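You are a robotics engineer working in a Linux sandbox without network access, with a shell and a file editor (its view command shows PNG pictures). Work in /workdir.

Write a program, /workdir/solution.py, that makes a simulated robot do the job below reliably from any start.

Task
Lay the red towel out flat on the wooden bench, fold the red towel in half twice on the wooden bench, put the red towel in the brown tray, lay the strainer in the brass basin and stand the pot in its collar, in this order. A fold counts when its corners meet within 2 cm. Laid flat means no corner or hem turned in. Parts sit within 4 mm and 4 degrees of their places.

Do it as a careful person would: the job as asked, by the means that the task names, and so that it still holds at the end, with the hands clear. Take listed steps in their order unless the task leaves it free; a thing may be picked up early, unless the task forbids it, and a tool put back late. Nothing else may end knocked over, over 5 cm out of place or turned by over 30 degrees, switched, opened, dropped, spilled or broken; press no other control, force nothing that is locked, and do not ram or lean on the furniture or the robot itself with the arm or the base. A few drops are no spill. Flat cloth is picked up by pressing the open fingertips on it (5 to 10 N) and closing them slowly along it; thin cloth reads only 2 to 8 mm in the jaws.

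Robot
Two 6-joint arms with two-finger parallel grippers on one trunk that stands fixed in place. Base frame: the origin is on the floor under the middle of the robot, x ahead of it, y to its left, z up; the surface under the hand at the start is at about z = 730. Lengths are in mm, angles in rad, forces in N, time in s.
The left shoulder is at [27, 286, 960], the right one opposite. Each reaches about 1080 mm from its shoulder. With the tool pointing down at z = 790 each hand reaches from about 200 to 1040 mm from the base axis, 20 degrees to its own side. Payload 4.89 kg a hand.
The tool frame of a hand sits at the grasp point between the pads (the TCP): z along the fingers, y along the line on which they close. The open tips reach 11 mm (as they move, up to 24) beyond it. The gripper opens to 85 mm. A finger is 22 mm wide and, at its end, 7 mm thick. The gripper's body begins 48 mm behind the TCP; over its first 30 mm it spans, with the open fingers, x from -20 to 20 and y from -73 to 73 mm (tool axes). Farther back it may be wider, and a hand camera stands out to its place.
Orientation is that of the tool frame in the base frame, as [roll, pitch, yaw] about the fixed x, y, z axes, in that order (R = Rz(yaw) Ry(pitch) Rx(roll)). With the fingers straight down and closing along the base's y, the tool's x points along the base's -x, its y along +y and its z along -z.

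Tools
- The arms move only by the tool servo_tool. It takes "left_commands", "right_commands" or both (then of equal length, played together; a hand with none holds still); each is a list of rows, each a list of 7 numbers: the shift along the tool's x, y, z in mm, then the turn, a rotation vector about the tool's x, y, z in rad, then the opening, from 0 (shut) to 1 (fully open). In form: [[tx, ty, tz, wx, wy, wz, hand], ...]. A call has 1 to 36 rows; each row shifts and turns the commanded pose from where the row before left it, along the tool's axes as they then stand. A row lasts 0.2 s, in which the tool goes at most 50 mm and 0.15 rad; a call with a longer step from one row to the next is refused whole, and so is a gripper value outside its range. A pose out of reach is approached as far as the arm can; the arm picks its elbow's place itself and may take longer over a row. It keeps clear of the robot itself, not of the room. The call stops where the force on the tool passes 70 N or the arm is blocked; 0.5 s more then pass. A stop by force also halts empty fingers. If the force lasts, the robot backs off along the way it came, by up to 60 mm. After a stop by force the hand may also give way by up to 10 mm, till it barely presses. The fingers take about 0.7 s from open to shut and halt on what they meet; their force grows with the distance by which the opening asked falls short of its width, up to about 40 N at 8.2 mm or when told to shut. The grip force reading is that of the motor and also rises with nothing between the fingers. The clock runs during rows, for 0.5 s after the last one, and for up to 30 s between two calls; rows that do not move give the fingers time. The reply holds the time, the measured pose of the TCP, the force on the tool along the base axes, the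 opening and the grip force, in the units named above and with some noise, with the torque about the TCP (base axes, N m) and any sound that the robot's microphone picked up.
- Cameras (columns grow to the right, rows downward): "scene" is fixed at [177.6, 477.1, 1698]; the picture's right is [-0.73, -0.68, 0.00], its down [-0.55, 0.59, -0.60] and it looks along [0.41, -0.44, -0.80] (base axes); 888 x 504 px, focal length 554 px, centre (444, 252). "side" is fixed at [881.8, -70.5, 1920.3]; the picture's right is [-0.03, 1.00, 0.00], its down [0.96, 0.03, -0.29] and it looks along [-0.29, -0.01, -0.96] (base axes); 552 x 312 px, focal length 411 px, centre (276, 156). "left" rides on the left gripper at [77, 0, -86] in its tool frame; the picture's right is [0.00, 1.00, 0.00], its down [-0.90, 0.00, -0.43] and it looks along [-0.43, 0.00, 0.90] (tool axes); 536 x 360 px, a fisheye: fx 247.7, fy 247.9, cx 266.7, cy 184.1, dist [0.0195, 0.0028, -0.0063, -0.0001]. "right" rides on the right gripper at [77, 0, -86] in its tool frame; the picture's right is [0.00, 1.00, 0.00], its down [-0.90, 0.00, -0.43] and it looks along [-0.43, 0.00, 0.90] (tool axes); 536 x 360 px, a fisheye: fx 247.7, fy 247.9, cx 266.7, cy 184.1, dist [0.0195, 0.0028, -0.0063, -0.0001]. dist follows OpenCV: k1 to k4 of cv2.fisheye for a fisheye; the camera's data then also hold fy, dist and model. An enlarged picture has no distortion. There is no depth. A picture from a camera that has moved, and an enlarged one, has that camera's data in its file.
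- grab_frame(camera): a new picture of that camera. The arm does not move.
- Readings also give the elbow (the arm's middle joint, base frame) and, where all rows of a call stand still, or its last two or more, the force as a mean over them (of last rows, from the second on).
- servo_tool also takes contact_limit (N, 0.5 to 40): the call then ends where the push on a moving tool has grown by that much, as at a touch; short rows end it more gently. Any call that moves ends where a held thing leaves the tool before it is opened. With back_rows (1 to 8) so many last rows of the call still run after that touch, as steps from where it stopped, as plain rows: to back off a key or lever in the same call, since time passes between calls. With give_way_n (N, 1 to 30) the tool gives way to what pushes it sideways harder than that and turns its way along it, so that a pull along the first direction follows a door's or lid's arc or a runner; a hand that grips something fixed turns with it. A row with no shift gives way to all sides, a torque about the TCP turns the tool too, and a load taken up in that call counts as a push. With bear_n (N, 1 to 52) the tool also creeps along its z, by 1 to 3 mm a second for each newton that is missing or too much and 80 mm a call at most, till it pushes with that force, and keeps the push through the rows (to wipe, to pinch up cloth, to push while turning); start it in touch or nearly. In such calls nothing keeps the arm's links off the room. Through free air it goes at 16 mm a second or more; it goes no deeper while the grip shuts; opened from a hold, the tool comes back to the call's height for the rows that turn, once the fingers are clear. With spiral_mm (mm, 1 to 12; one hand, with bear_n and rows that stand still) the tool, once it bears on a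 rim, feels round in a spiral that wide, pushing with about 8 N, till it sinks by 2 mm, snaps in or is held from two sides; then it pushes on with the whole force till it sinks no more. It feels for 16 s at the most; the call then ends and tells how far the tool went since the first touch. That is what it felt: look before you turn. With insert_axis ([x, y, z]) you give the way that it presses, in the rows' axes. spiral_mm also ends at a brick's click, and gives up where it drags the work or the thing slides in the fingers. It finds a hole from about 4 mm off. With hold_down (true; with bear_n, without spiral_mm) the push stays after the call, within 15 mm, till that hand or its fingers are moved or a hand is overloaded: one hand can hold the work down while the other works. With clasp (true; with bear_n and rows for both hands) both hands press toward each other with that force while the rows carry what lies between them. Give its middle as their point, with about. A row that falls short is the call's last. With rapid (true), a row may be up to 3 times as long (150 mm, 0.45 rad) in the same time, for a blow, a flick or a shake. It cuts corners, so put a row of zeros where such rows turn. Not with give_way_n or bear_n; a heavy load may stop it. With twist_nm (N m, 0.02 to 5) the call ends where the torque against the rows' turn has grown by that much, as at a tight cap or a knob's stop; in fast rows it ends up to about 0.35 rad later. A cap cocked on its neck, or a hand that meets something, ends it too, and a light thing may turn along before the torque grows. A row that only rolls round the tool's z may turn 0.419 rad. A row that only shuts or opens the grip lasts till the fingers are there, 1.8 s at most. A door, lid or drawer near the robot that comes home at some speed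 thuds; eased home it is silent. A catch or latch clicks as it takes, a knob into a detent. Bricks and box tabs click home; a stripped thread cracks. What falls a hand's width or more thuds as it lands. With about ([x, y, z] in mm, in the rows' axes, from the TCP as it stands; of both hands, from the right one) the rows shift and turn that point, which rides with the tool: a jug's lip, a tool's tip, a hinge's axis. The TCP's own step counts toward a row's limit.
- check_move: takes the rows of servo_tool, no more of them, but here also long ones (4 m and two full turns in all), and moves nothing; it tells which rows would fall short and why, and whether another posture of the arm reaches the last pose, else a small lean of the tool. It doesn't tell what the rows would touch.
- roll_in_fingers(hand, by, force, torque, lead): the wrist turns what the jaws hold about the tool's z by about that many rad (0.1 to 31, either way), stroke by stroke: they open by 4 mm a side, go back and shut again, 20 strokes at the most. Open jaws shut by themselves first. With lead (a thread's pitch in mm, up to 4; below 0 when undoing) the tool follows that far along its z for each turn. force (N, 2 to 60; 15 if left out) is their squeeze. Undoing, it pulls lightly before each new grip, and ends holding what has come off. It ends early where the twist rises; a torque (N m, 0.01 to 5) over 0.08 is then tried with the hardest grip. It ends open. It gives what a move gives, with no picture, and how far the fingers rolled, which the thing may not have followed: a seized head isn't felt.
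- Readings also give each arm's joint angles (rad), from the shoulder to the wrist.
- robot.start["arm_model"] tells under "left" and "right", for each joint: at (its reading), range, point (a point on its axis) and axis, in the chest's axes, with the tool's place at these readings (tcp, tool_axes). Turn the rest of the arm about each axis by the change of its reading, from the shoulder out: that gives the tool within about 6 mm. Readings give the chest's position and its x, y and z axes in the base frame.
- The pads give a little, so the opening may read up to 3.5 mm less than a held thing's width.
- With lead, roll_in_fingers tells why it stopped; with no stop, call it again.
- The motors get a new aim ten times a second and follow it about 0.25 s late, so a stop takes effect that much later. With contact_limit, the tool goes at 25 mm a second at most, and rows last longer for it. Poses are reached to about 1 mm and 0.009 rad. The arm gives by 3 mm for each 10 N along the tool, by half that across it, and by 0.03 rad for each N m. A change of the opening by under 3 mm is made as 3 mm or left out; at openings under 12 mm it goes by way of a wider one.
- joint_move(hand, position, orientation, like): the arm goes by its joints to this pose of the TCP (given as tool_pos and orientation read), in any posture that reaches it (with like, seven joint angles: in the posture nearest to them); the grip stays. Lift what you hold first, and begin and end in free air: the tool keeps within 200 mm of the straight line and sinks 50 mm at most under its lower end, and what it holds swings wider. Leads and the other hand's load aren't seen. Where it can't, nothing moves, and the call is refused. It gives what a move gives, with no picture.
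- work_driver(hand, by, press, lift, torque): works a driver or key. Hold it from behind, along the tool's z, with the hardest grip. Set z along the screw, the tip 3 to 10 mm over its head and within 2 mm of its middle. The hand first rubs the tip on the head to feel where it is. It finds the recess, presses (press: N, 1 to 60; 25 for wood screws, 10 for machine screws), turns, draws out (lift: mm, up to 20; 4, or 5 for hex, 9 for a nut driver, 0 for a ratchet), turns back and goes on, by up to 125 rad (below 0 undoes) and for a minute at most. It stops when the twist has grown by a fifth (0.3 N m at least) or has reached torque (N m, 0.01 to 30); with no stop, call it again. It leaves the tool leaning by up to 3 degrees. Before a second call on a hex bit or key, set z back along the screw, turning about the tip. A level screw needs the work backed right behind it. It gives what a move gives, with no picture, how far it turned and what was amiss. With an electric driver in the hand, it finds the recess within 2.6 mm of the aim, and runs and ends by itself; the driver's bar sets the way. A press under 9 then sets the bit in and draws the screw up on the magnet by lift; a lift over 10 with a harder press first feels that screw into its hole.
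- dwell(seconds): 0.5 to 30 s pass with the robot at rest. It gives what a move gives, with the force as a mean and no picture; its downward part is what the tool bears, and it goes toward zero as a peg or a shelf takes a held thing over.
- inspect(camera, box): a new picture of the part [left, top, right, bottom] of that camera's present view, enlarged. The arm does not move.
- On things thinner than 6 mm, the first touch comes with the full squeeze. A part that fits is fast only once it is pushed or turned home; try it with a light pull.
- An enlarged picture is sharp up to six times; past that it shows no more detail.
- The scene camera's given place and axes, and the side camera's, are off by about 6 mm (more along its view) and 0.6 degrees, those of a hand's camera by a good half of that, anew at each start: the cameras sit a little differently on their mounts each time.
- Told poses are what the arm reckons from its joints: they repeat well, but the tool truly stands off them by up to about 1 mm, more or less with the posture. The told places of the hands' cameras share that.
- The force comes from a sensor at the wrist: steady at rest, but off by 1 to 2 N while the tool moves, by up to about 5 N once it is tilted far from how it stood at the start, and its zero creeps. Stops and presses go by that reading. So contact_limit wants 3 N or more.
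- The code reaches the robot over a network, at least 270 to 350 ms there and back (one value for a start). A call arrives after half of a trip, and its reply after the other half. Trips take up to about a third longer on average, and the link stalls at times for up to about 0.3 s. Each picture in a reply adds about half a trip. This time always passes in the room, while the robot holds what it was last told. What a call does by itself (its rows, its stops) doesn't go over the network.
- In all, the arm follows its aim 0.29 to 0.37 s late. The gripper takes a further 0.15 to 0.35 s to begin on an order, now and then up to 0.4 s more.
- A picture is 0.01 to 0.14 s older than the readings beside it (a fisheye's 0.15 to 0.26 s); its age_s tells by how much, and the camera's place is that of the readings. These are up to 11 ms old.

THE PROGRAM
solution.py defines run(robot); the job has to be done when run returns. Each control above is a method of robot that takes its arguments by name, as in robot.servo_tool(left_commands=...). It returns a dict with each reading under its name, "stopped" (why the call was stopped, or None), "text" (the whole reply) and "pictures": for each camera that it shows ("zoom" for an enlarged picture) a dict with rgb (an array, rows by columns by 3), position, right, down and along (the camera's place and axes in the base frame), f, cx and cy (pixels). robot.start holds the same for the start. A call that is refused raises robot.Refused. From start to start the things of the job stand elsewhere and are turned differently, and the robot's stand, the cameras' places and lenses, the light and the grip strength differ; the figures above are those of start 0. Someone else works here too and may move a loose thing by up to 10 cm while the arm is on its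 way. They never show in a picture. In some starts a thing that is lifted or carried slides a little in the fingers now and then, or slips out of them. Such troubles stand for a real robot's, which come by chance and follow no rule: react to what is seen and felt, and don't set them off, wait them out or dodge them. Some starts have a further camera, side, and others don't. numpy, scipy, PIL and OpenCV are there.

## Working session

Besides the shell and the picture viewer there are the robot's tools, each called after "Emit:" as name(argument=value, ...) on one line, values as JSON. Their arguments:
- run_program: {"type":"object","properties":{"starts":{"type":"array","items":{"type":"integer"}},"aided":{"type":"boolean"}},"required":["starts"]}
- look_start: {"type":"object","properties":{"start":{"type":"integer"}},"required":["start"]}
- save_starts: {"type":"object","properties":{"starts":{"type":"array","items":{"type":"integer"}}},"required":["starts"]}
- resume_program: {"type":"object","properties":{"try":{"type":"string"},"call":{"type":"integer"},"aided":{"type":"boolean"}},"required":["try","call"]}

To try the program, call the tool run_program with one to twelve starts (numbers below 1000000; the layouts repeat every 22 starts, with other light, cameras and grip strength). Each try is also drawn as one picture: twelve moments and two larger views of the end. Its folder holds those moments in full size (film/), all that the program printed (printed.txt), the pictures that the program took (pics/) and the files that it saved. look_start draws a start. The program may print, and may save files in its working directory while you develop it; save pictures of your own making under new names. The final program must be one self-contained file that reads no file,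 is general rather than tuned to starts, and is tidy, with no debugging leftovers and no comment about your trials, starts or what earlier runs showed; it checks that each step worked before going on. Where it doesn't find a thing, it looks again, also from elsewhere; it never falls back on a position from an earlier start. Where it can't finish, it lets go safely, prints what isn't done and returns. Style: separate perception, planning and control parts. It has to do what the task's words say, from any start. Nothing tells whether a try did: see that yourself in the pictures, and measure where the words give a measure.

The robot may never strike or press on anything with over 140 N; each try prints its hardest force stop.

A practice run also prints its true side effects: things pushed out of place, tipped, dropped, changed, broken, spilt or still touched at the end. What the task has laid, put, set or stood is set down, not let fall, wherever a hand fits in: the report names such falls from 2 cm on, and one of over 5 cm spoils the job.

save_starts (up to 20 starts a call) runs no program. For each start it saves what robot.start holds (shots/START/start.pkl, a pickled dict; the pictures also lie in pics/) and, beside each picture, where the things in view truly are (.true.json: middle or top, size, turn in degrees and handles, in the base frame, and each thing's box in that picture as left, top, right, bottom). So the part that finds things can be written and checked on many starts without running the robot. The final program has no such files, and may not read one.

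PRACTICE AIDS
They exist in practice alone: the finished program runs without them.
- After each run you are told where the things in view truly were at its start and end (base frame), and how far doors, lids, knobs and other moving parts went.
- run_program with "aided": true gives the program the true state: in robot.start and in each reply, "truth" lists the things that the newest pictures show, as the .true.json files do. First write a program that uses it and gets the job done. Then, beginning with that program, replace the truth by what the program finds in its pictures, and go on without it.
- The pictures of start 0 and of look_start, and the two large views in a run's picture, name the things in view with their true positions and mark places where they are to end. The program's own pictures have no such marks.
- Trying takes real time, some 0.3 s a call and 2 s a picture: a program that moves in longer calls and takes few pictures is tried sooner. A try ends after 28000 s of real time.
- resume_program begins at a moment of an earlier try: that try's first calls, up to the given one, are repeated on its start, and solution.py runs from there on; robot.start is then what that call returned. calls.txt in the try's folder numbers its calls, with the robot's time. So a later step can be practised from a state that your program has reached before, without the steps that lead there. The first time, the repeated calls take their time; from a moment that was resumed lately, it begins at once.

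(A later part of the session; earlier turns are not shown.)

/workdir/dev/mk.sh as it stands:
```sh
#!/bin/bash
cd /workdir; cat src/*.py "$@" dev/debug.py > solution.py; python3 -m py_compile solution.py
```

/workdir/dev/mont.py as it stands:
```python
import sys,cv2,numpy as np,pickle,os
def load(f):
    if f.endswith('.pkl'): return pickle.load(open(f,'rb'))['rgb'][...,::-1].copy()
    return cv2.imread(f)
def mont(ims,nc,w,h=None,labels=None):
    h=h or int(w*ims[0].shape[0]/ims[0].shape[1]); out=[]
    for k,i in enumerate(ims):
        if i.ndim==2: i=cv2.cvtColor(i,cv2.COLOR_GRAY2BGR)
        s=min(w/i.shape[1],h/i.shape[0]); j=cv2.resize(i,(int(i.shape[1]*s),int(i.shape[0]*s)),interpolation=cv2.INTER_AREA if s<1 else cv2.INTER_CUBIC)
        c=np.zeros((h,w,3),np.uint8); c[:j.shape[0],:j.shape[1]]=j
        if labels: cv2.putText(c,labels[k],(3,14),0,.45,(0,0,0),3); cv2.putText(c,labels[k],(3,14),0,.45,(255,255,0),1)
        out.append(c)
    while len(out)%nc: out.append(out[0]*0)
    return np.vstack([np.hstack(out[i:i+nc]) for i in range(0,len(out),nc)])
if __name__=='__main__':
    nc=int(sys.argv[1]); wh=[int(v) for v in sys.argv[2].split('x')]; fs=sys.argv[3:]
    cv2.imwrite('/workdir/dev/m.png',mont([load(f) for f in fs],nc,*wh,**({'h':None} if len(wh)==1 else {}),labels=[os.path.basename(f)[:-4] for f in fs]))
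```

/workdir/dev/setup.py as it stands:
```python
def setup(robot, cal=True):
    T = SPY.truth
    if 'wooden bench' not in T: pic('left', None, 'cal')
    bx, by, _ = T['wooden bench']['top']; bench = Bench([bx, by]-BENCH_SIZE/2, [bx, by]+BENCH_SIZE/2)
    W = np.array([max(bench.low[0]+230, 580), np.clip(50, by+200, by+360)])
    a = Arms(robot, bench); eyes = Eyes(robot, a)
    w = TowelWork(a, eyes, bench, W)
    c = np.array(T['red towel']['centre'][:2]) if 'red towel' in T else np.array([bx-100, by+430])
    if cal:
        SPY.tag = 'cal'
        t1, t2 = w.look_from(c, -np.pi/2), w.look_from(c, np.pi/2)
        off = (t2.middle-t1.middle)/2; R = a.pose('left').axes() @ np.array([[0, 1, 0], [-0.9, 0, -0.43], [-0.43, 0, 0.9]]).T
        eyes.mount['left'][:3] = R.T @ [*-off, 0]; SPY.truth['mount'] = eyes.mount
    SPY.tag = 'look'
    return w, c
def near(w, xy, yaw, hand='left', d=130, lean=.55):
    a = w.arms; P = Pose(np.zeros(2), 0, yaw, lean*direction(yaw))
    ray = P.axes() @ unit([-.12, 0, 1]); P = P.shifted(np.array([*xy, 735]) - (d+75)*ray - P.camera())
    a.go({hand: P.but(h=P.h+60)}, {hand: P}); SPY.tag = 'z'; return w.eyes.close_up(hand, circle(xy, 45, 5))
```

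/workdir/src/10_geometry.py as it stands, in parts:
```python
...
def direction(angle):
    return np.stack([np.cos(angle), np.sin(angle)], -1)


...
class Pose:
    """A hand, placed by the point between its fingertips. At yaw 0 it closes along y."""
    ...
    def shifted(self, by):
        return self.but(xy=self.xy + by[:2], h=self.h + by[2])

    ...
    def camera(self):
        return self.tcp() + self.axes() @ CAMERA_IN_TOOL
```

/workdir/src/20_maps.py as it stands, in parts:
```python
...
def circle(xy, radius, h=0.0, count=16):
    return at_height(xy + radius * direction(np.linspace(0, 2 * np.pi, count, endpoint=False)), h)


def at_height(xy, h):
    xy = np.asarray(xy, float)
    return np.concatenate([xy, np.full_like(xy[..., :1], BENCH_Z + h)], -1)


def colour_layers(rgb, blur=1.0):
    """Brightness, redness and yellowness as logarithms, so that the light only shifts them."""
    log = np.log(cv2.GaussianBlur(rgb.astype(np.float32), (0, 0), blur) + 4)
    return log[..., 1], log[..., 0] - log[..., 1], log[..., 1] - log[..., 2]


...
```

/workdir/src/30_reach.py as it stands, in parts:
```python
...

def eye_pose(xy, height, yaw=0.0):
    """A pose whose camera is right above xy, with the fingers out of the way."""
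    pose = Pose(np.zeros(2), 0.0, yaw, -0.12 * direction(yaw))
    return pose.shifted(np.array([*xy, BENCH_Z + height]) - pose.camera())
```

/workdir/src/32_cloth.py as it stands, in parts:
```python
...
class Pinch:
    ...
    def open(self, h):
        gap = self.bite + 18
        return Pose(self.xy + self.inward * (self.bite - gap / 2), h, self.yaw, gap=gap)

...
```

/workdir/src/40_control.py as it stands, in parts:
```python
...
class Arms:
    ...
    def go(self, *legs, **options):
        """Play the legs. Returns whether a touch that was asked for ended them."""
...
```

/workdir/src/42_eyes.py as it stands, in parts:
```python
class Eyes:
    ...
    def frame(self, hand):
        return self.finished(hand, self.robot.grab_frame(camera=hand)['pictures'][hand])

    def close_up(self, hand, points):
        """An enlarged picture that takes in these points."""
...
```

View /workdir/start0/pics/000_scene.png

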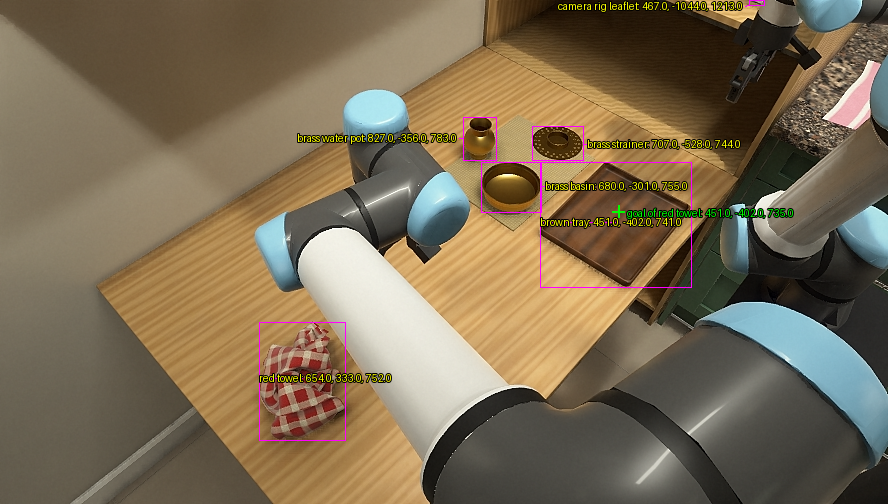

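```bash
cd /workdir && python3 dev/mont.py 7 270x270 runs/012_start{0,10,17}/p00[2-8]*.pkl && cp dev/m.png dev/m1.png && python3 dev/mont.py 5 380x300 runs/013_start{0,17}/p00[1-9]*.pkl runs/013_start10/p00[49]*.pkl
```

```text
(no output)
```

View /workdir/dev/m1.png

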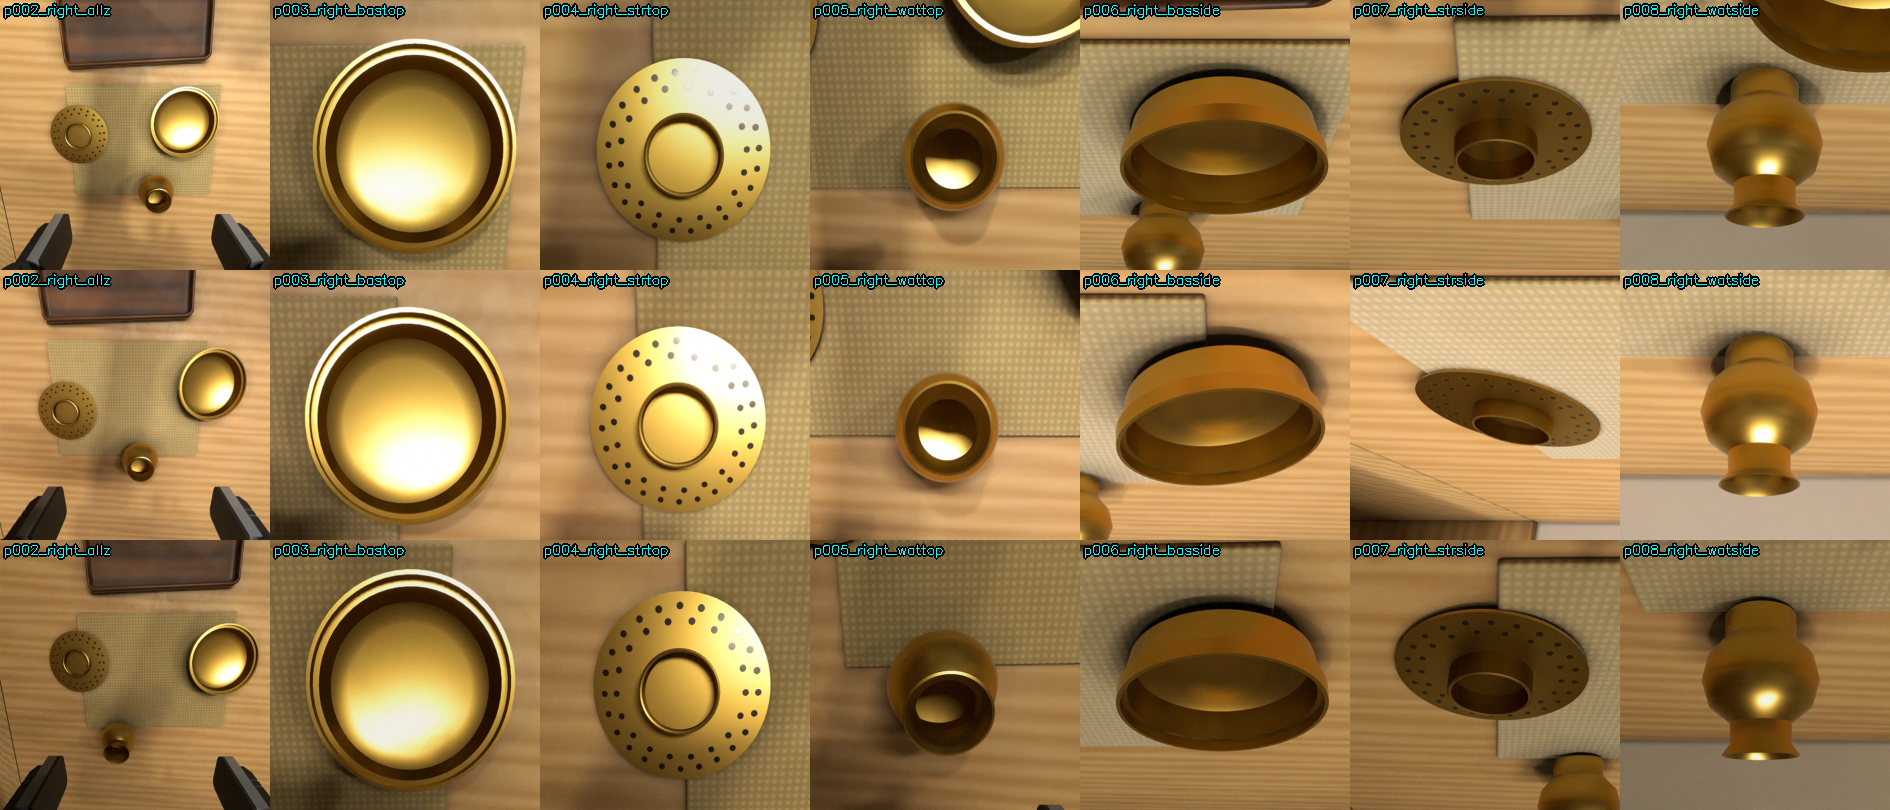

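View /workdir/dev/m.png

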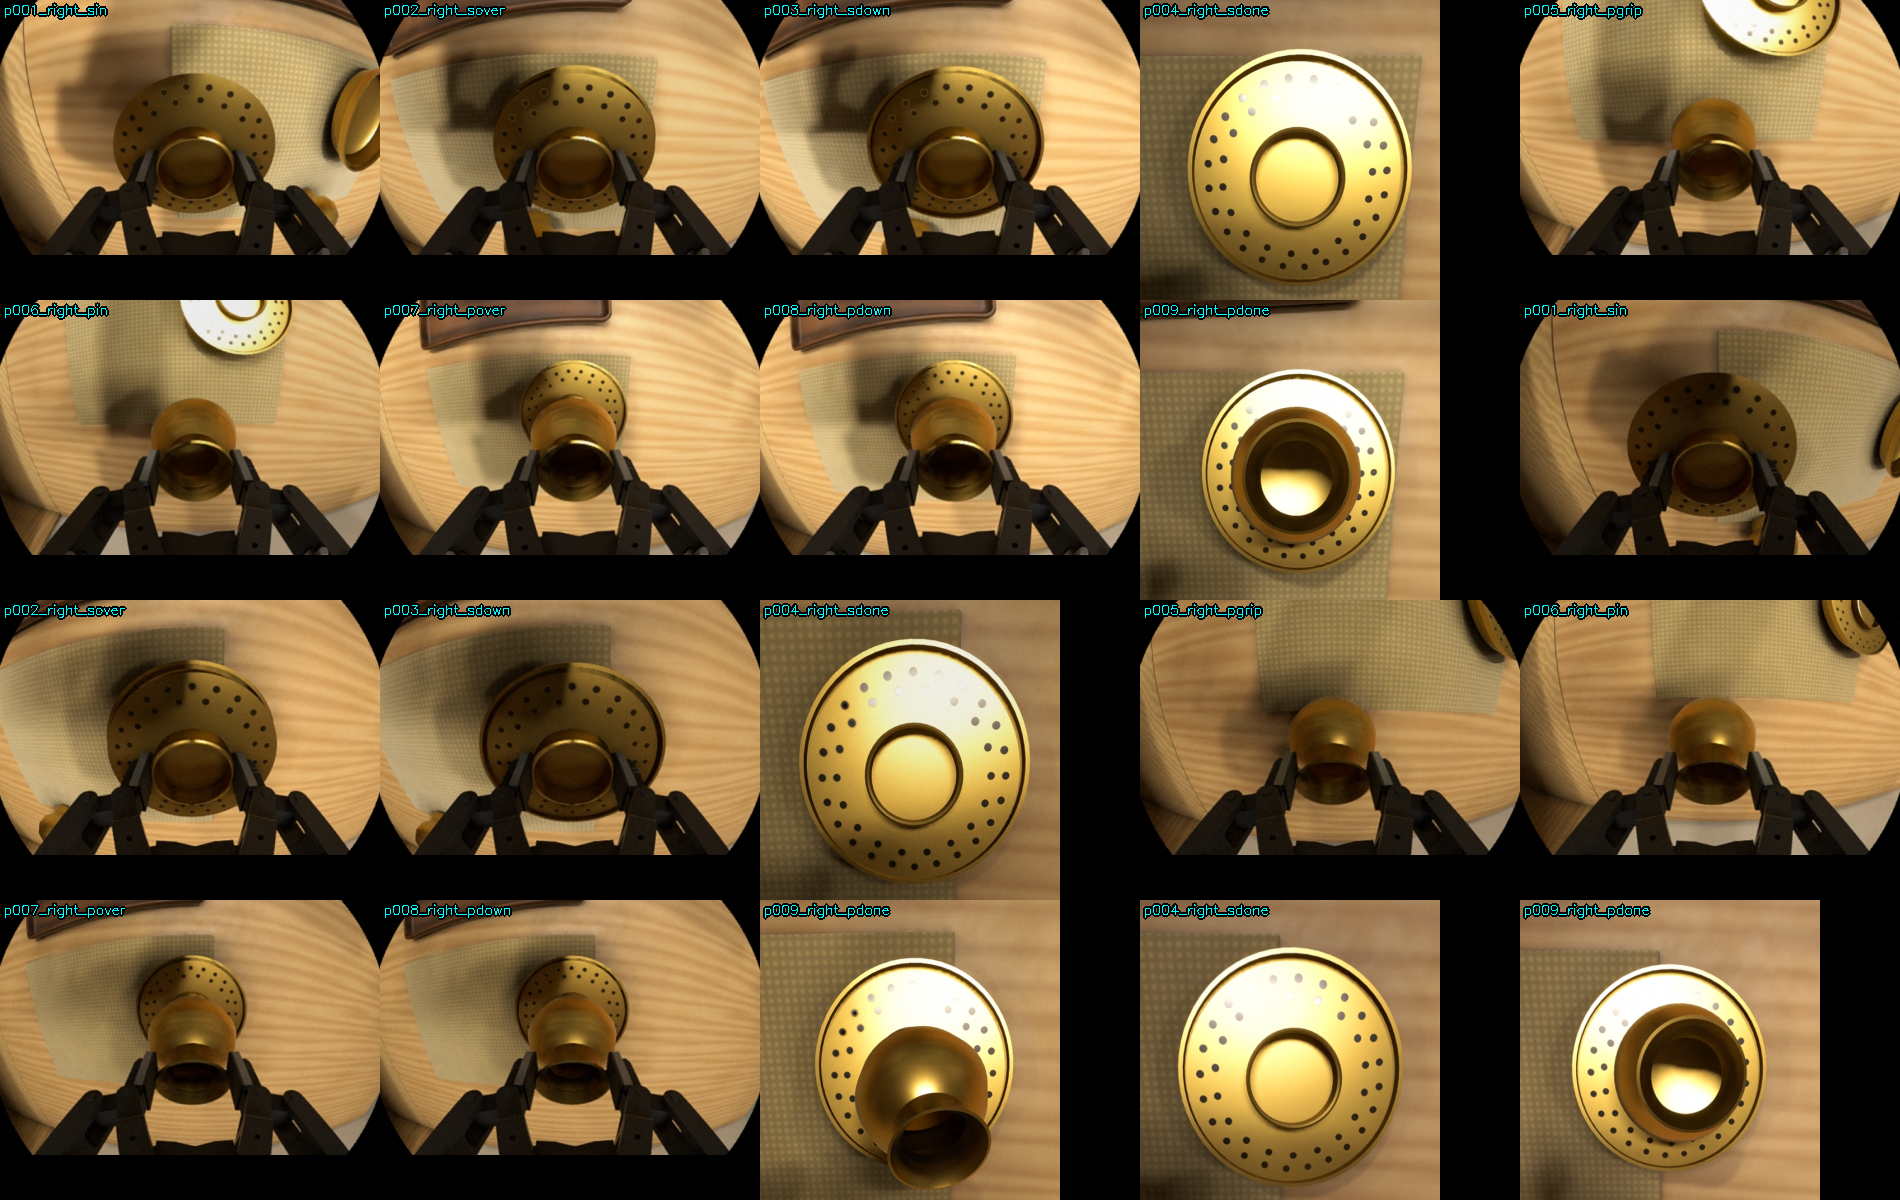

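```bash
cd /workdir && cat dev/prof.py && cat > dev/t_br0.py <<'EOF'
import sys,glob,os,pickle
for f in sorted(glob.glob('/workdir/src/*.py')): exec(open(f).read())
sys.path.insert(0,'/workdir/dev')
from mont import mont
ims=[]
for f in ['012_start0/p002_right_allz','012_start10/p002_right_allz','012_start10/p007_right_strside','012_start17/p006_right_basside','012_start17/p008_right_watside','013_start17/p001_right_sin']:
    p=pickle.load(open('runs/'+f+'.pkl','rb')); l,r,y=colour_layers(p['rgb']); y0=np.median(y)
    rgb=cv2.GaussianBlur(p['rgb'].astype(np.float32),(0,0),1)
    lin=(rgb[...,1]+4)-np.exp(np.percentile(y,35))*(rgb[...,2]+4)
    ims.append([p['rgb'][...,::-1].copy(),np.clip((y-y0+.3)*200,0,255).astype(np.uint8),np.clip(60+lin*3,0,255).astype(np.uint8)])
cv2.imwrite('dev/m.png',mont([i[k] for k in (1,2) for i in ims],6,310,310))
EOF
python3 dev/t_br0.py
```

```text
exec(open('/workdir/dev/lib.py').read())
import sys; sys.path.insert(0,'/workdir/dev')
from mont import mont
out=[]
def ortho(p,O,U,V,half=80,res=.2):
    g=np.arange(-half,half,res); a,b=np.meshgrid(g,g)
    uv=project(p,O+a[...,None]*U+b[...,None]*V).astype(np.float32)
    im=cv2.remap(p['rgb'],uv[...,0],uv[...,1],cv2.INTER_CUBIC)[...,::-1].copy()
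    for t in range(-half,half,5):
        k=int((t+half)/res); L=12 if t%10==0 else 5; c=int(half/res)
        cv2.line(im,(k,c-L),(k,c+L),(255,255,0),1); cv2.line(im,(c-L,k),(c+L,k),(255,255,0),1)
    return im
L=lambda f: pickle.load(open('runs/012_start0/'+f,'rb'))
X,Y,Z=np.eye(3)
out.append(ortho(L('p003_right_bastop.pkl'),np.array([680,-301,775.]),Y,X))
out.append(ortho(L('p004_right_strtop.pkl'),np.array([707,-528,753.]),Y,X))
out.append(ortho(L('p008_right_watside.pkl'),np.array([827,-356,785.]),Y,-Z))
out.append(ortho(L('p006_right_basside.pkl'),np.array([680+66,-301,775.]),Y,-Z))
cv2.imwrite('dev/m.png',mont(out,2,800))
```

View /workdir/dev/m.png

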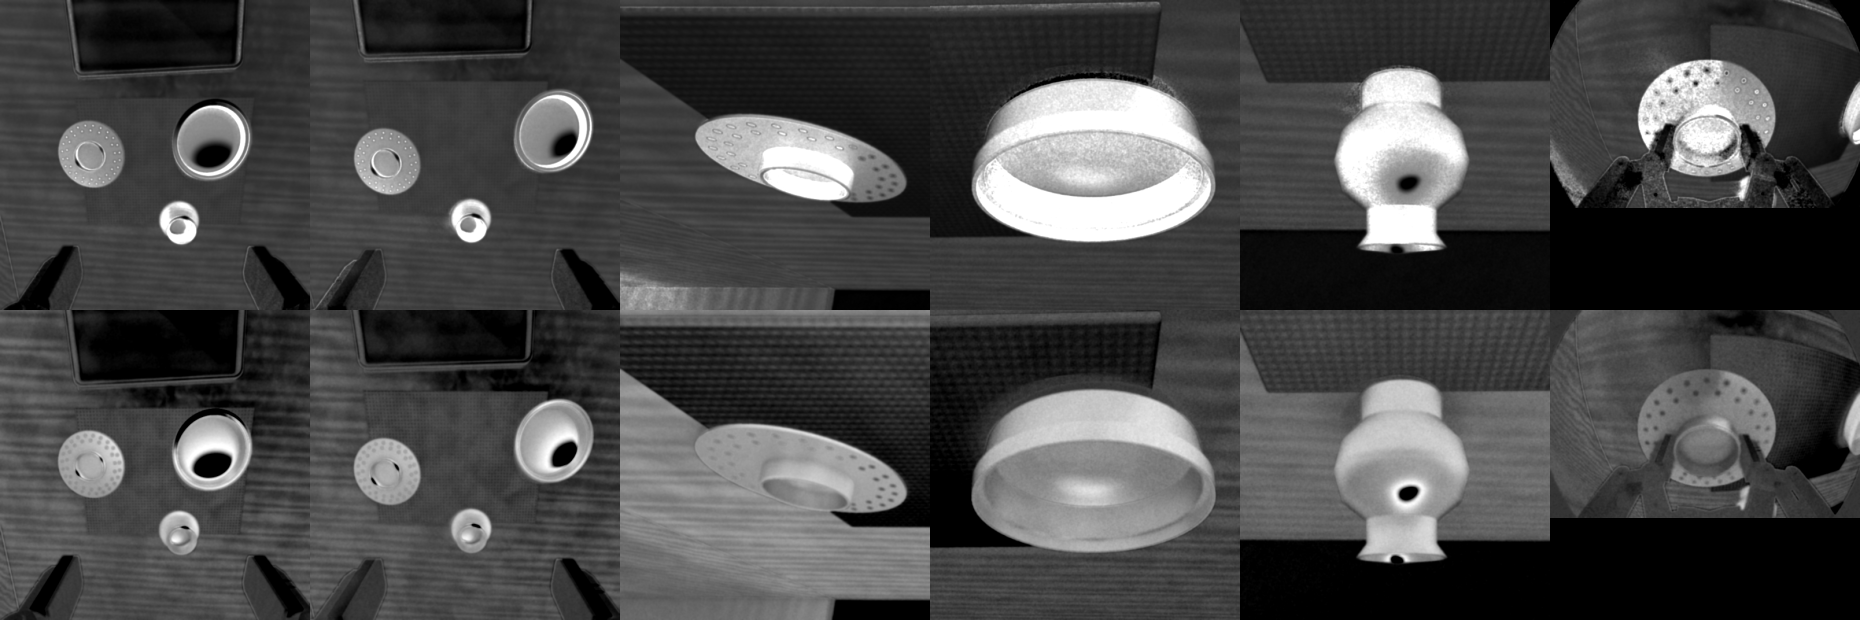

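```bash
cd /workdir && python3 - <<'EOF'
s=open('src/30_reach.py').read()
s=s[:s.index('def eye_pose')]+'''def eye_pose(xy, height, yaw=0.0, slant=0.0, lean=-0.12):
    """A pose whose camera is this high and sees xy that far ahead of straight down, past the fingers."""
    pose = Pose(np.zeros(2), 0.0, yaw, lean * direction(yaw))
    return pose.shifted(at_height(xy - height * np.tan(slant) * direction(yaw), height) - pose.camera())


'''
open('src/30_reach.py','w').write(s)
EOF
cat > dev/e21.py <<'EOF'
def run(robot):
    w, c = setup(robot, False); a, eyes, T, bench = w.arms, w.eyes, SPY.truth, w.bench
    a.go({'left': eye_pose(np.array([430, 330]), 480, lean=-.3)}); SPY.tag = 'bench'; eyes.frame('left')
    for x in (140, 380):
        a.go({'right': eye_pose(bench.low+[x, 350], 400)}); SPY.tag = 'over'; eyes.frame('right')
    for n, yaws in (('brass basin', (1.0, -.6, -2.2)), ('brass strainer', (-1.6, 0)), ('brass water pot', (0, -1.6))):
        C = np.array(T[n]['centre']); h = C[2]-730
        for y in yaws:
            try:
                a.go({'right': eye_pose(C[:2], 200, y, .8, .35).shifted(np.array([0, 0, h]))}); SPY.tag = n[6:9]
                eyes.close_up('right', np.vstack([circle(C[:2], 85, h+d) for d in (-40, 40)]))
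            except Trouble as e: print('T', n, y, e)
        a.go({'right': Pose(C[:2], 140, -.3)}, {'right': Pose(C[:2], T[n]['foot_top_z'][1]-730+35, -.3)}); SPY.tag = n[6:9]+'near'; eyes.frame('right')
        a.go({'right': Pose(C[:2], 140, -.3)})
EOF
dev/mk.sh dev/setup.py dev/e21.py
```

```text
(no output)
```

Emit:
run_program(starts=[26,29,30,32,35,37,39,42,45,49,63,50], aided=true)

```text
start 26: the program ran to its end; ended at 51 s after 29 calls; force stops 0; side effects: none; picture: runs/030_start26/film.png
truly, at the start (base frame, mm): red towel middle [759.0, 406.0, 752.0], its own corners [[857.0, 356.0, 731.0], [729.0, 414.0, 731.0], [708.0, 335.0, 731.0], [822.0, 490.0, 731.0]], 21% lying open; wooden bench top [828.0, -20.0, 730.0], turned 90.0 degrees; towel tray top [549.0, -268.0, 735.0], turned -92.0 degrees; brass basin middle [783.0, -236.0, 755.0], turned -86.0 degrees; brass strainer middle [791.0, -408.0, 744.0], turned -86.0 degrees; brass water pot middle [932.0, -419.0, 783.0], turned -165.0 degrees; brown tray middle [549.0, -268.0, 741.0], turned -92.0 degrees; reed mat middle [836.0, -317.0, 732.0], turned -86.0 degrees
truly, at the end (base frame, mm): red towel middle [759.0, 406.0, 752.0], its own corners [[857.0, 356.0, 731.0], [729.0, 414.0, 731.0], [708.0, 335.0, 731.0], [822.0, 490.0, 731.0]], 21% lying open; wooden bench top [828.0, -20.0, 730.0], turned 90.0 degrees; towel tray top [549.0, -268.0, 735.0], turned -92.0 degrees; brass basin middle [783.0, -236.0, 755.0], turned -86.0 degrees; brass strainer middle [791.0, -408.0, 744.0], turned -86.0 degrees; brass water pot middle [932.0, -419.0, 783.0], turned -165.0 degrees; reed mat middle [836.0, -317.0, 732.0], turned -86.0 degrees; brown tray middle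 [549.0, -268.0, 741.0], turned -92.0 degrees

start 29: the program ran to its end; ended at 56 s after 29 calls; force stops 0; side effects: none; picture: runs/030_start29/film.png
truly, at the start (base frame, mm): red towel middle [537.0, 93.0, 750.0], its own corners [[608.0, -2.0, 731.0], [509.0, 106.0, 731.0], [470.0, 49.0, 731.0], [627.0, 148.0, 731.0]], 23% lying open; wooden bench top [628.0, -370.0, 730.0], turned 90.0 degrees; towel tray top [343.0, -623.0, 735.0], turned -91.0 degrees; brass basin middle [590.0, -547.0, 755.0], turned -86.0 degrees; brass strainer middle [601.0, -719.0, 744.0], turned -86.0 degrees; brass water pot middle [723.0, -694.0, 783.0], turned -177.0 degrees; brown tray middle [343.0, -623.0, 741.0], turned -91.0 degrees; reed mat middle [645.0, -627.0, 732.0], turned -86.0 degrees
truly, at the end (base frame, mm): red towel middle [537.0, 93.0, 750.0], its own corners [[608.0, -2.0, 731.0], [509.0, 106.0, 731.0], [470.0, 49.0, 731.0], [627.0, 148.0, 731.0]], 23% lying open; wooden bench top [628.0, -370.0, 730.0], turned 90.0 degrees; towel tray top [343.0, -623.0, 735.0], turned -91.0 degrees; brass basin middle [590.0, -547.0, 755.0], turned -86.0 degrees; brass strainer middle [601.0, -719.0, 744.0], turned -86.0 degrees; brass water pot middle [723.0, -694.0, 783.0], turned -177.0 degrees; reed mat middle [645.0, -627.0, 732.0], turned -86.0 degrees; brown tray middle [343.0, -623.0, 741.0], turned -91.0 degrees

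start 30: the program ran to its end; ended at 53 s after 29 calls; force stops 0; side effects: none; picture: runs/030_start30/film.png
truly, at the start (base frame, mm): red towel middle [627.0, 179.0, 750.0], its own corners [[725.0, 111.0, 731.0], [591.0, 185.0, 731.0], [567.0, 113.0, 731.0], [698.0, 251.0, 731.0]], 22% lying open; wooden bench top [678.0, -270.0, 730.0], turned 90.0 degrees; towel tray top [401.0, -517.0, 735.0], turned -91.0 degrees; brass basin middle [622.0, -408.0, 755.0], turned -179.0 degrees; brass strainer middle [714.0, -660.0, 744.0], turned -8.0 degrees; brass water pot middle [821.0, -514.0, 781.0], turned 123.0 degrees; brown tray middle [401.0, -517.0, 741.0], turned -91.0 degrees
truly, at the end (base frame, mm): red towel middle [627.0, 179.0, 750.0], its own corners [[725.0, 111.0, 731.0], [591.0, 185.0, 731.0], [567.0, 113.0, 731.0], [698.0, 251.0, 731.0]], 22% lying open; wooden bench top [678.0, -270.0, 730.0], turned 90.0 degrees; towel tray top [401.0, -517.0, 735.0], turned -91.0 degrees; brass basin middle [622.0, -408.0, 755.0], turned -179.0 degrees; brass strainer middle [714.0, -660.0, 744.0], turned -8.0 degrees; brass water pot middle [821.0, -514.0, 781.0], turned 123.0 degrees; reed mat middle [678.0, -535.0, 732.0], turned -90.0 degrees; brown tray middle [401.0, -517.0, 741.0], turned -91.0 degrees

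start 32: the program ran to its end; ended at 51 s after 29 calls; force stops 0; side effects: none; picture: runs/030_start32/film.png
truly, at the start (base frame, mm): red towel middle [560.0, 224.0, 750.0], its own corners [[678.0, 198.0, 731.0], [531.0, 227.0, 731.0], [512.0, 124.0, 731.0], [642.0, 304.0, 731.0]], 23% lying open; wooden bench top [678.0, -170.0, 730.0], turned 90.0 degrees; towel tray top [404.0, -454.0, 735.0], turned -88.0 degrees; brass basin middle [641.0, -263.0, 754.0], turned -62.0 degrees; brass strainer middle [698.0, -571.0, 744.0], turned 106.0 degrees; brass water pot middle [798.0, -407.0, 783.0], turned 74.0 degrees; reed mat middle [678.0, -435.0, 732.0], turned -90.0 degrees; brown tray middle [404.0, -454.0, 741.0], turned -88.0 degrees
truly, at the end (base frame, mm): red towel middle [560.0, 224.0, 750.0], its own corners [[678.0, 198.0, 731.0], [531.0, 227.0, 731.0], [512.0, 124.0, 731.0], [642.0, 304.0, 731.0]], 23% lying open; wooden bench top [678.0, -170.0, 730.0], turned 90.0 degrees; towel tray top [404.0, -454.0, 735.0], turned -88.0 degrees; brass basin middle [641.0, -263.0, 754.0], turned -62.0 degrees; brass strainer middle [698.0, -571.0, 744.0], turned 106.0 degrees; brass water pot middle [798.0, -407.0, 783.0], turned 74.0 degrees; reed mat middle [678.0, -435.0, 732.0], turned -90.0 degrees; brown tray middle [404.0, -454.0, 741.0], turned -88.0 degrees

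start 35: the program ran to its end; ended at 54 s after 29 calls; force stops 0; side effects: none; picture: runs/030_start35/film.png
truly, at the start (base frame, mm): red towel middle [591.0, 122.0, 752.0], its own corners [[687.0, 56.0, 731.0], [561.0, 131.0, 731.0], [531.0, 48.0, 731.0], [661.0, 192.0, 731.0]], 20% lying open; wooden bench top [678.0, -320.0, 730.0], turned 90.0 degrees; towel tray top [399.0, -509.0, 735.0], turned -89.0 degrees; brass basin middle [655.0, -453.0, 755.0], turned -140.0 degrees; brass strainer middle [634.0, -756.0, 744.0], turned 177.0 degrees; brass water pot middle [774.0, -618.0, 783.0], turned 0.0 degrees; brown tray middle [399.0, -509.0, 741.0], turned -89.0 degrees; reed mat middle [678.0, -585.0, 732.0], turned -90.0 degrees
truly, at the end (base frame, mm): red towel middle [591.0, 122.0, 752.0], its own corners [[687.0, 56.0, 731.0], [561.0, 131.0, 731.0], [531.0, 48.0, 731.0], [661.0, 192.0, 731.0]], 20% lying open; wooden bench top [678.0, -320.0, 730.0], turned 90.0 degrees; towel tray top [399.0, -509.0, 735.0], turned -89.0 degrees; brass basin middle [655.0, -453.0, 755.0], turned -140.0 degrees; brass strainer middle [634.0, -756.0, 744.0], turned 177.0 degrees; brass water pot middle [774.0, -618.0, 783.0], turned 0.0 degrees; reed mat middle [678.0, -585.0, 732.0], turned -90.0 degrees; brown tray middle [399.0, -509.0, 741.0], turned -89.0 degrees

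start 37: the program ran to its end; ended at 54 s after 29 calls; force stops 0; side effects: none; picture: runs/030_start37/film.png
truly, at the start (base frame, mm): red towel middle [558.0, 185.0, 751.0], its own corners [[650.0, 109.0, 731.0], [524.0, 192.0, 731.0], [489.0, 122.0, 731.0], [639.0, 245.0, 731.0]], 21% lying open; wooden bench top [678.0, -270.0, 730.0], turned 90.0 degrees; towel tray top [400.0, -504.0, 735.0], turned -87.0 degrees; brass basin middle [630.0, -437.0, 755.0], turned -90.0 degrees; brass strainer middle [658.0, -650.0, 744.0], turned -84.0 degrees; brass water pot middle [814.0, -541.0, 782.0], turned -27.0 degrees; brown tray middle [400.0, -504.0, 741.0], turned -87.0 degrees
truly, at the end (base frame, mm): red towel middle [558.0, 185.0, 751.0], its own corners [[650.0, 109.0, 731.0], [524.0, 192.0, 731.0], [489.0, 122.0, 731.0], [639.0, 245.0, 731.0]], 21% lying open; wooden bench top [678.0, -270.0, 730.0], turned 90.0 degrees; towel tray top [400.0, -504.0, 735.0], turned -87.0 degrees; brass basin middle [630.0, -437.0, 755.0], turned -90.0 degrees; brass strainer middle [658.0, -650.0, 744.0], turned -84.0 degrees; brass water pot middle [814.0, -541.0, 782.0], turned -27.0 degrees; reed mat middle [678.0, -521.0, 732.0], turned -90.0 degrees; brown tray middle [400.0, -504.0, 741.0], turned -87.0 degrees

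start 39: the program ran to its end; ended at 56 s after 29 calls; force stops 0; side effects: none; picture: runs/030_start39/film.png
truly, at the start (base frame, mm): red towel middle [575.0, 161.0, 752.0], its own corners [[683.0, 119.0, 731.0], [543.0, 159.0, 731.0], [535.0, 87.0, 732.0], [632.0, 246.0, 731.0]], 21% lying open; wooden bench top [728.0, -270.0, 730.0], turned 90.0 degrees; towel tray top [452.0, -532.0, 735.0], turned -88.0 degrees; brass basin middle [700.0, -402.0, 755.0], turned -178.0 degrees; brass strainer middle [707.0, -705.0, 744.0], turned 91.0 degrees; brass water pot middle [872.0, -618.0, 781.0], turned 106.0 degrees; brown tray middle [452.0, -532.0, 741.0], turned -88.0 degrees
truly, at the end (base frame, mm): red towel middle [575.0, 161.0, 752.0], its own corners [[683.0, 119.0, 731.0], [543.0, 159.0, 731.0], [535.0, 87.0, 732.0], [632.0, 246.0, 731.0]], 21% lying open; wooden bench top [728.0, -270.0, 730.0], turned 90.0 degrees; towel tray top [452.0, -532.0, 735.0], turned -88.0 degrees; brass basin middle [700.0, -402.0, 755.0], turned -178.0 degrees; brass strainer middle [707.0, -705.0, 744.0], turned 91.0 degrees; brass water pot middle [872.0, -618.0, 781.0], turned 106.0 degrees; reed mat middle [732.0, -535.0, 732.0], turned -89.0 degrees

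start 42: the program ran to its end; ended at 53 s after 29 calls; force stops 0; side effects: none; picture: runs/030_start42/film.png
truly, at the start (base frame, mm): red towel middle [521.0, 123.0, 751.0], its own corners [[622.0, 66.0, 731.0], [481.0, 127.0, 731.0], [477.0, 63.0, 731.0], [583.0, 198.0, 731.0]], 21% lying open; wooden bench top [628.0, -320.0, 730.0], turned 90.0 degrees; towel tray top [371.0, -543.0, 735.0], turned -87.0 degrees; brass basin middle [591.0, -486.0, 755.0], turned -89.0 degrees; brass strainer middle [617.0, -677.0, 744.0], turned 72.0 degrees; brass water pot middle [779.0, -635.0, 782.0], turned 47.0 degrees; brown tray middle [371.0, -543.0, 741.0], turned -87.0 degrees; reed mat middle [641.0, -568.0, 732.0], turned -89.0 degrees
truly, at the end (base frame, mm): red towel middle [521.0, 123.0, 751.0], its own corners [[622.0, 66.0, 731.0], [481.0, 127.0, 731.0], [477.0, 63.0, 731.0], [583.0, 198.0, 731.0]], 21% lying open; wooden bench top [628.0, -320.0, 730.0], turned 90.0 degrees; towel tray top [371.0, -543.0, 735.0], turned -87.0 degrees; brass basin middle [591.0, -486.0, 755.0], turned -89.0 degrees; brass strainer middle [617.0, -677.0, 744.0], turned 72.0 degrees; brass water pot middle [779.0, -635.0, 782.0], turned 47.0 degrees; reed mat middle [641.0, -568.0, 732.0], turned -89.0 degrees; brown tray middle [371.0, -543.0, 741.0], turned -87.0 degrees

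start 45: the program ran to its end; ended at 55 s after 29 calls; force stops 0; side effects: none; picture: runs/030_start45/film.png
truly, at the start (base frame, mm): red towel middle [614.0, 176.0, 750.0], its own corners [[720.0, 119.0, 731.0], [576.0, 183.0, 731.0], [566.0, 117.0, 733.0], [693.0, 232.0, 731.0]], 21% lying open; wooden bench top [728.0, -270.0, 730.0], turned 90.0 degrees; towel tray top [455.0, -458.0, 735.0], turned -96.0 degrees; brass basin middle [698.0, -500.0, 755.0], turned -78.0 degrees; brass strainer middle [824.0, -709.0, 744.0], turned -58.0 degrees; brass water pot middle [838.0, -556.0, 783.0], turned -78.0 degrees; brown tray middle [455.0, -458.0, 741.0], turned -96.0 degrees
truly, at the end (base frame, mm): red towel middle [614.0, 176.0, 750.0], its own corners [[720.0, 119.0, 731.0], [576.0, 183.0, 731.0], [566.0, 117.0, 733.0], [693.0, 232.0, 731.0]], 21% lying open; wooden bench top [728.0, -270.0, 730.0], turned 90.0 degrees; towel tray top [455.0, -458.0, 735.0], turned -96.0 degrees; brass basin middle [698.0, -500.0, 755.0], turned -78.0 degrees; brass strainer middle [824.0, -709.0, 744.0], turned -58.0 degrees; brass water pot middle [838.0, -556.0, 783.0], turned -78.0 degrees; reed mat middle [763.0, -572.0, 732.0], turned -78.0 degrees; brown tray middle [455.0, -458.0, 741.0], turned -96.0 degrees

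start 49: the program ran to its end; ended at 52 s after 29 calls; force stops 0; side effects: none; picture: runs/030_start49/film.png
truly, at the start (base frame, mm): red towel middle [515.0, 289.0, 749.0], its own corners [[575.0, 185.0, 731.0], [491.0, 306.0, 733.0], [421.0, 237.0, 731.0], [623.0, 323.0, 731.0]], 22% lying open; wooden bench top [628.0, -170.0, 730.0], turned 90.0 degrees; towel tray top [355.0, -435.0, 735.0], turned -87.0 degrees; brass basin middle [585.0, -349.0, 755.0], turned -90.0 degrees; brass strainer middle [646.0, -577.0, 744.0], turned 117.0 degrees; brass water pot middle [743.0, -405.0, 783.0], turned 146.0 degrees; reed mat middle [634.0, -433.0, 732.0], turned -90.0 degrees; brown tray middle [355.0, -435.0, 741.0], turned -87.0 degrees
truly, at the end (base frame, mm): red towel middle [515.0, 289.0, 749.0], its own corners [[575.0, 185.0, 731.0], [491.0, 306.0, 733.0], [421.0, 237.0, 731.0], [623.0, 323.0, 731.0]], 22% lying open; wooden bench top [628.0, -170.0, 730.0], turned 90.0 degrees; towel tray top [355.0, -435.0, 735.0], turned -87.0 degrees; brass basin middle [585.0, -349.0, 755.0], turned -90.0 degrees; brass strainer middle [646.0, -577.0, 744.0], turned 117.0 degrees; brass water pot middle [743.0, -405.0, 783.0], turned 146.0 degrees; reed mat middle [634.0, -433.0, 732.0], turned -90.0 degrees; brown tray middle [355.0, -435.0, 741.0], turned -87.0 degrees

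start 63: the program ran to its end; ended at 54 s after 29 calls; force stops 0; side effects: none; picture: runs/030_start63/film.png
truly, at the start (base frame, mm): red towel middle [622.0, 61.0, 751.0], its own corners [[717.0, 0.0, 731.0], [591.0, 72.0, 732.0], [570.0, -6.0, 731.0], [693.0, 124.0, 731.0]], 21% lying open; wooden bench top [678.0, -370.0, 730.0], turned 90.0 degrees; towel tray top [391.0, -663.0, 735.0], turned -91.0 degrees; brass basin middle [657.0, -512.0, 755.0], turned 160.0 degrees; brass strainer middle [628.0, -723.0, 744.0], turned -90.0 degrees; brass water pot middle [787.0, -681.0, 783.0], turned 135.0 degrees; brown tray middle [391.0, -663.0, 741.0], turned -91.0 degrees; reed mat middle [678.0, -635.0, 732.0], turned -90.0 degrees
truly, at the end (base frame, mm): red towel middle [622.0, 61.0, 751.0], its own corners [[717.0, 0.0, 731.0], [591.0, 72.0, 732.0], [570.0, -6.0, 731.0], [693.0, 124.0, 731.0]], 21% lying open; wooden bench top [678.0, -370.0, 730.0], turned 90.0 degrees; towel tray top [391.0, -663.0, 735.0], turned -91.0 degrees; brass basin middle [657.0, -512.0, 755.0], turned 160.0 degrees; brass strainer middle [628.0, -723.0, 744.0], turned -90.0 degrees; brass water pot middle [787.0, -681.0, 783.0], turned 135.0 degrees; reed mat middle [678.0, -635.0, 732.0], turned -90.0 degrees; brown tray middle [391.0, -663.0, 741.0], turned -91.0 degrees

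start 50: the program ran to its end; ended at 58 s after 29 calls; force stops 0; side effects: none; picture: runs/030_start50/film.png
truly, at the start (base frame, mm): red towel middle [550.0, 152.0, 754.0], its own corners [[662.0, 118.0, 731.0], [517.0, 151.0, 731.0], [504.0, 60.0, 731.0], [590.0, 235.0, 731.0]], 21% lying open; wooden bench top [678.0, -270.0, 730.0], turned 90.0 degrees; towel tray top [420.0, -506.0, 735.0], turned -89.0 degrees; brass basin middle [657.0, -364.0, 755.0], turned 4.0 degrees; brass strainer middle [648.0, -606.0, 744.0], turned -87.0 degrees; brass water pot middle [810.0, -588.0, 783.0], turned -93.0 degrees; brown tray middle [420.0, -506.0, 741.0], turned -89.0 degrees
truly, at the end (base frame, mm): red towel middle [550.0, 152.0, 754.0], its own corners [[662.0, 118.0, 731.0], [517.0, 151.0, 731.0], [504.0, 60.0, 731.0], [590.0, 235.0, 731.0]], 21% lying open; wooden bench top [678.0, -270.0, 730.0], turned 90.0 degrees; towel tray top [420.0, -506.0, 735.0], turned -89.0 degrees; brass basin middle [657.0, -364.0, 755.0], turned 4.0 degrees; brass strainer middle [648.0, -606.0, 744.0], turned -87.0 degrees; brass water pot middle [810.0, -588.0, 783.0], turned -93.0 degrees; reed mat middle [694.0, -516.0, 732.0], turned -87.0 degrees; brown tray middle [420.0, -506.0, 741.0], turned -89.0 degrees
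```

```bash
cd /workdir && python3 dev/mont.py 4 400x270 runs/030_*/p001*.pkl && cp dev/m.png dev/m1.png && python3 dev/mont.py 6 300x240 runs/030_start{30,45}/p00[2-9]*.pkl runs/030_start{30,45}/p01*.pkl
```

```text
(no output)
```

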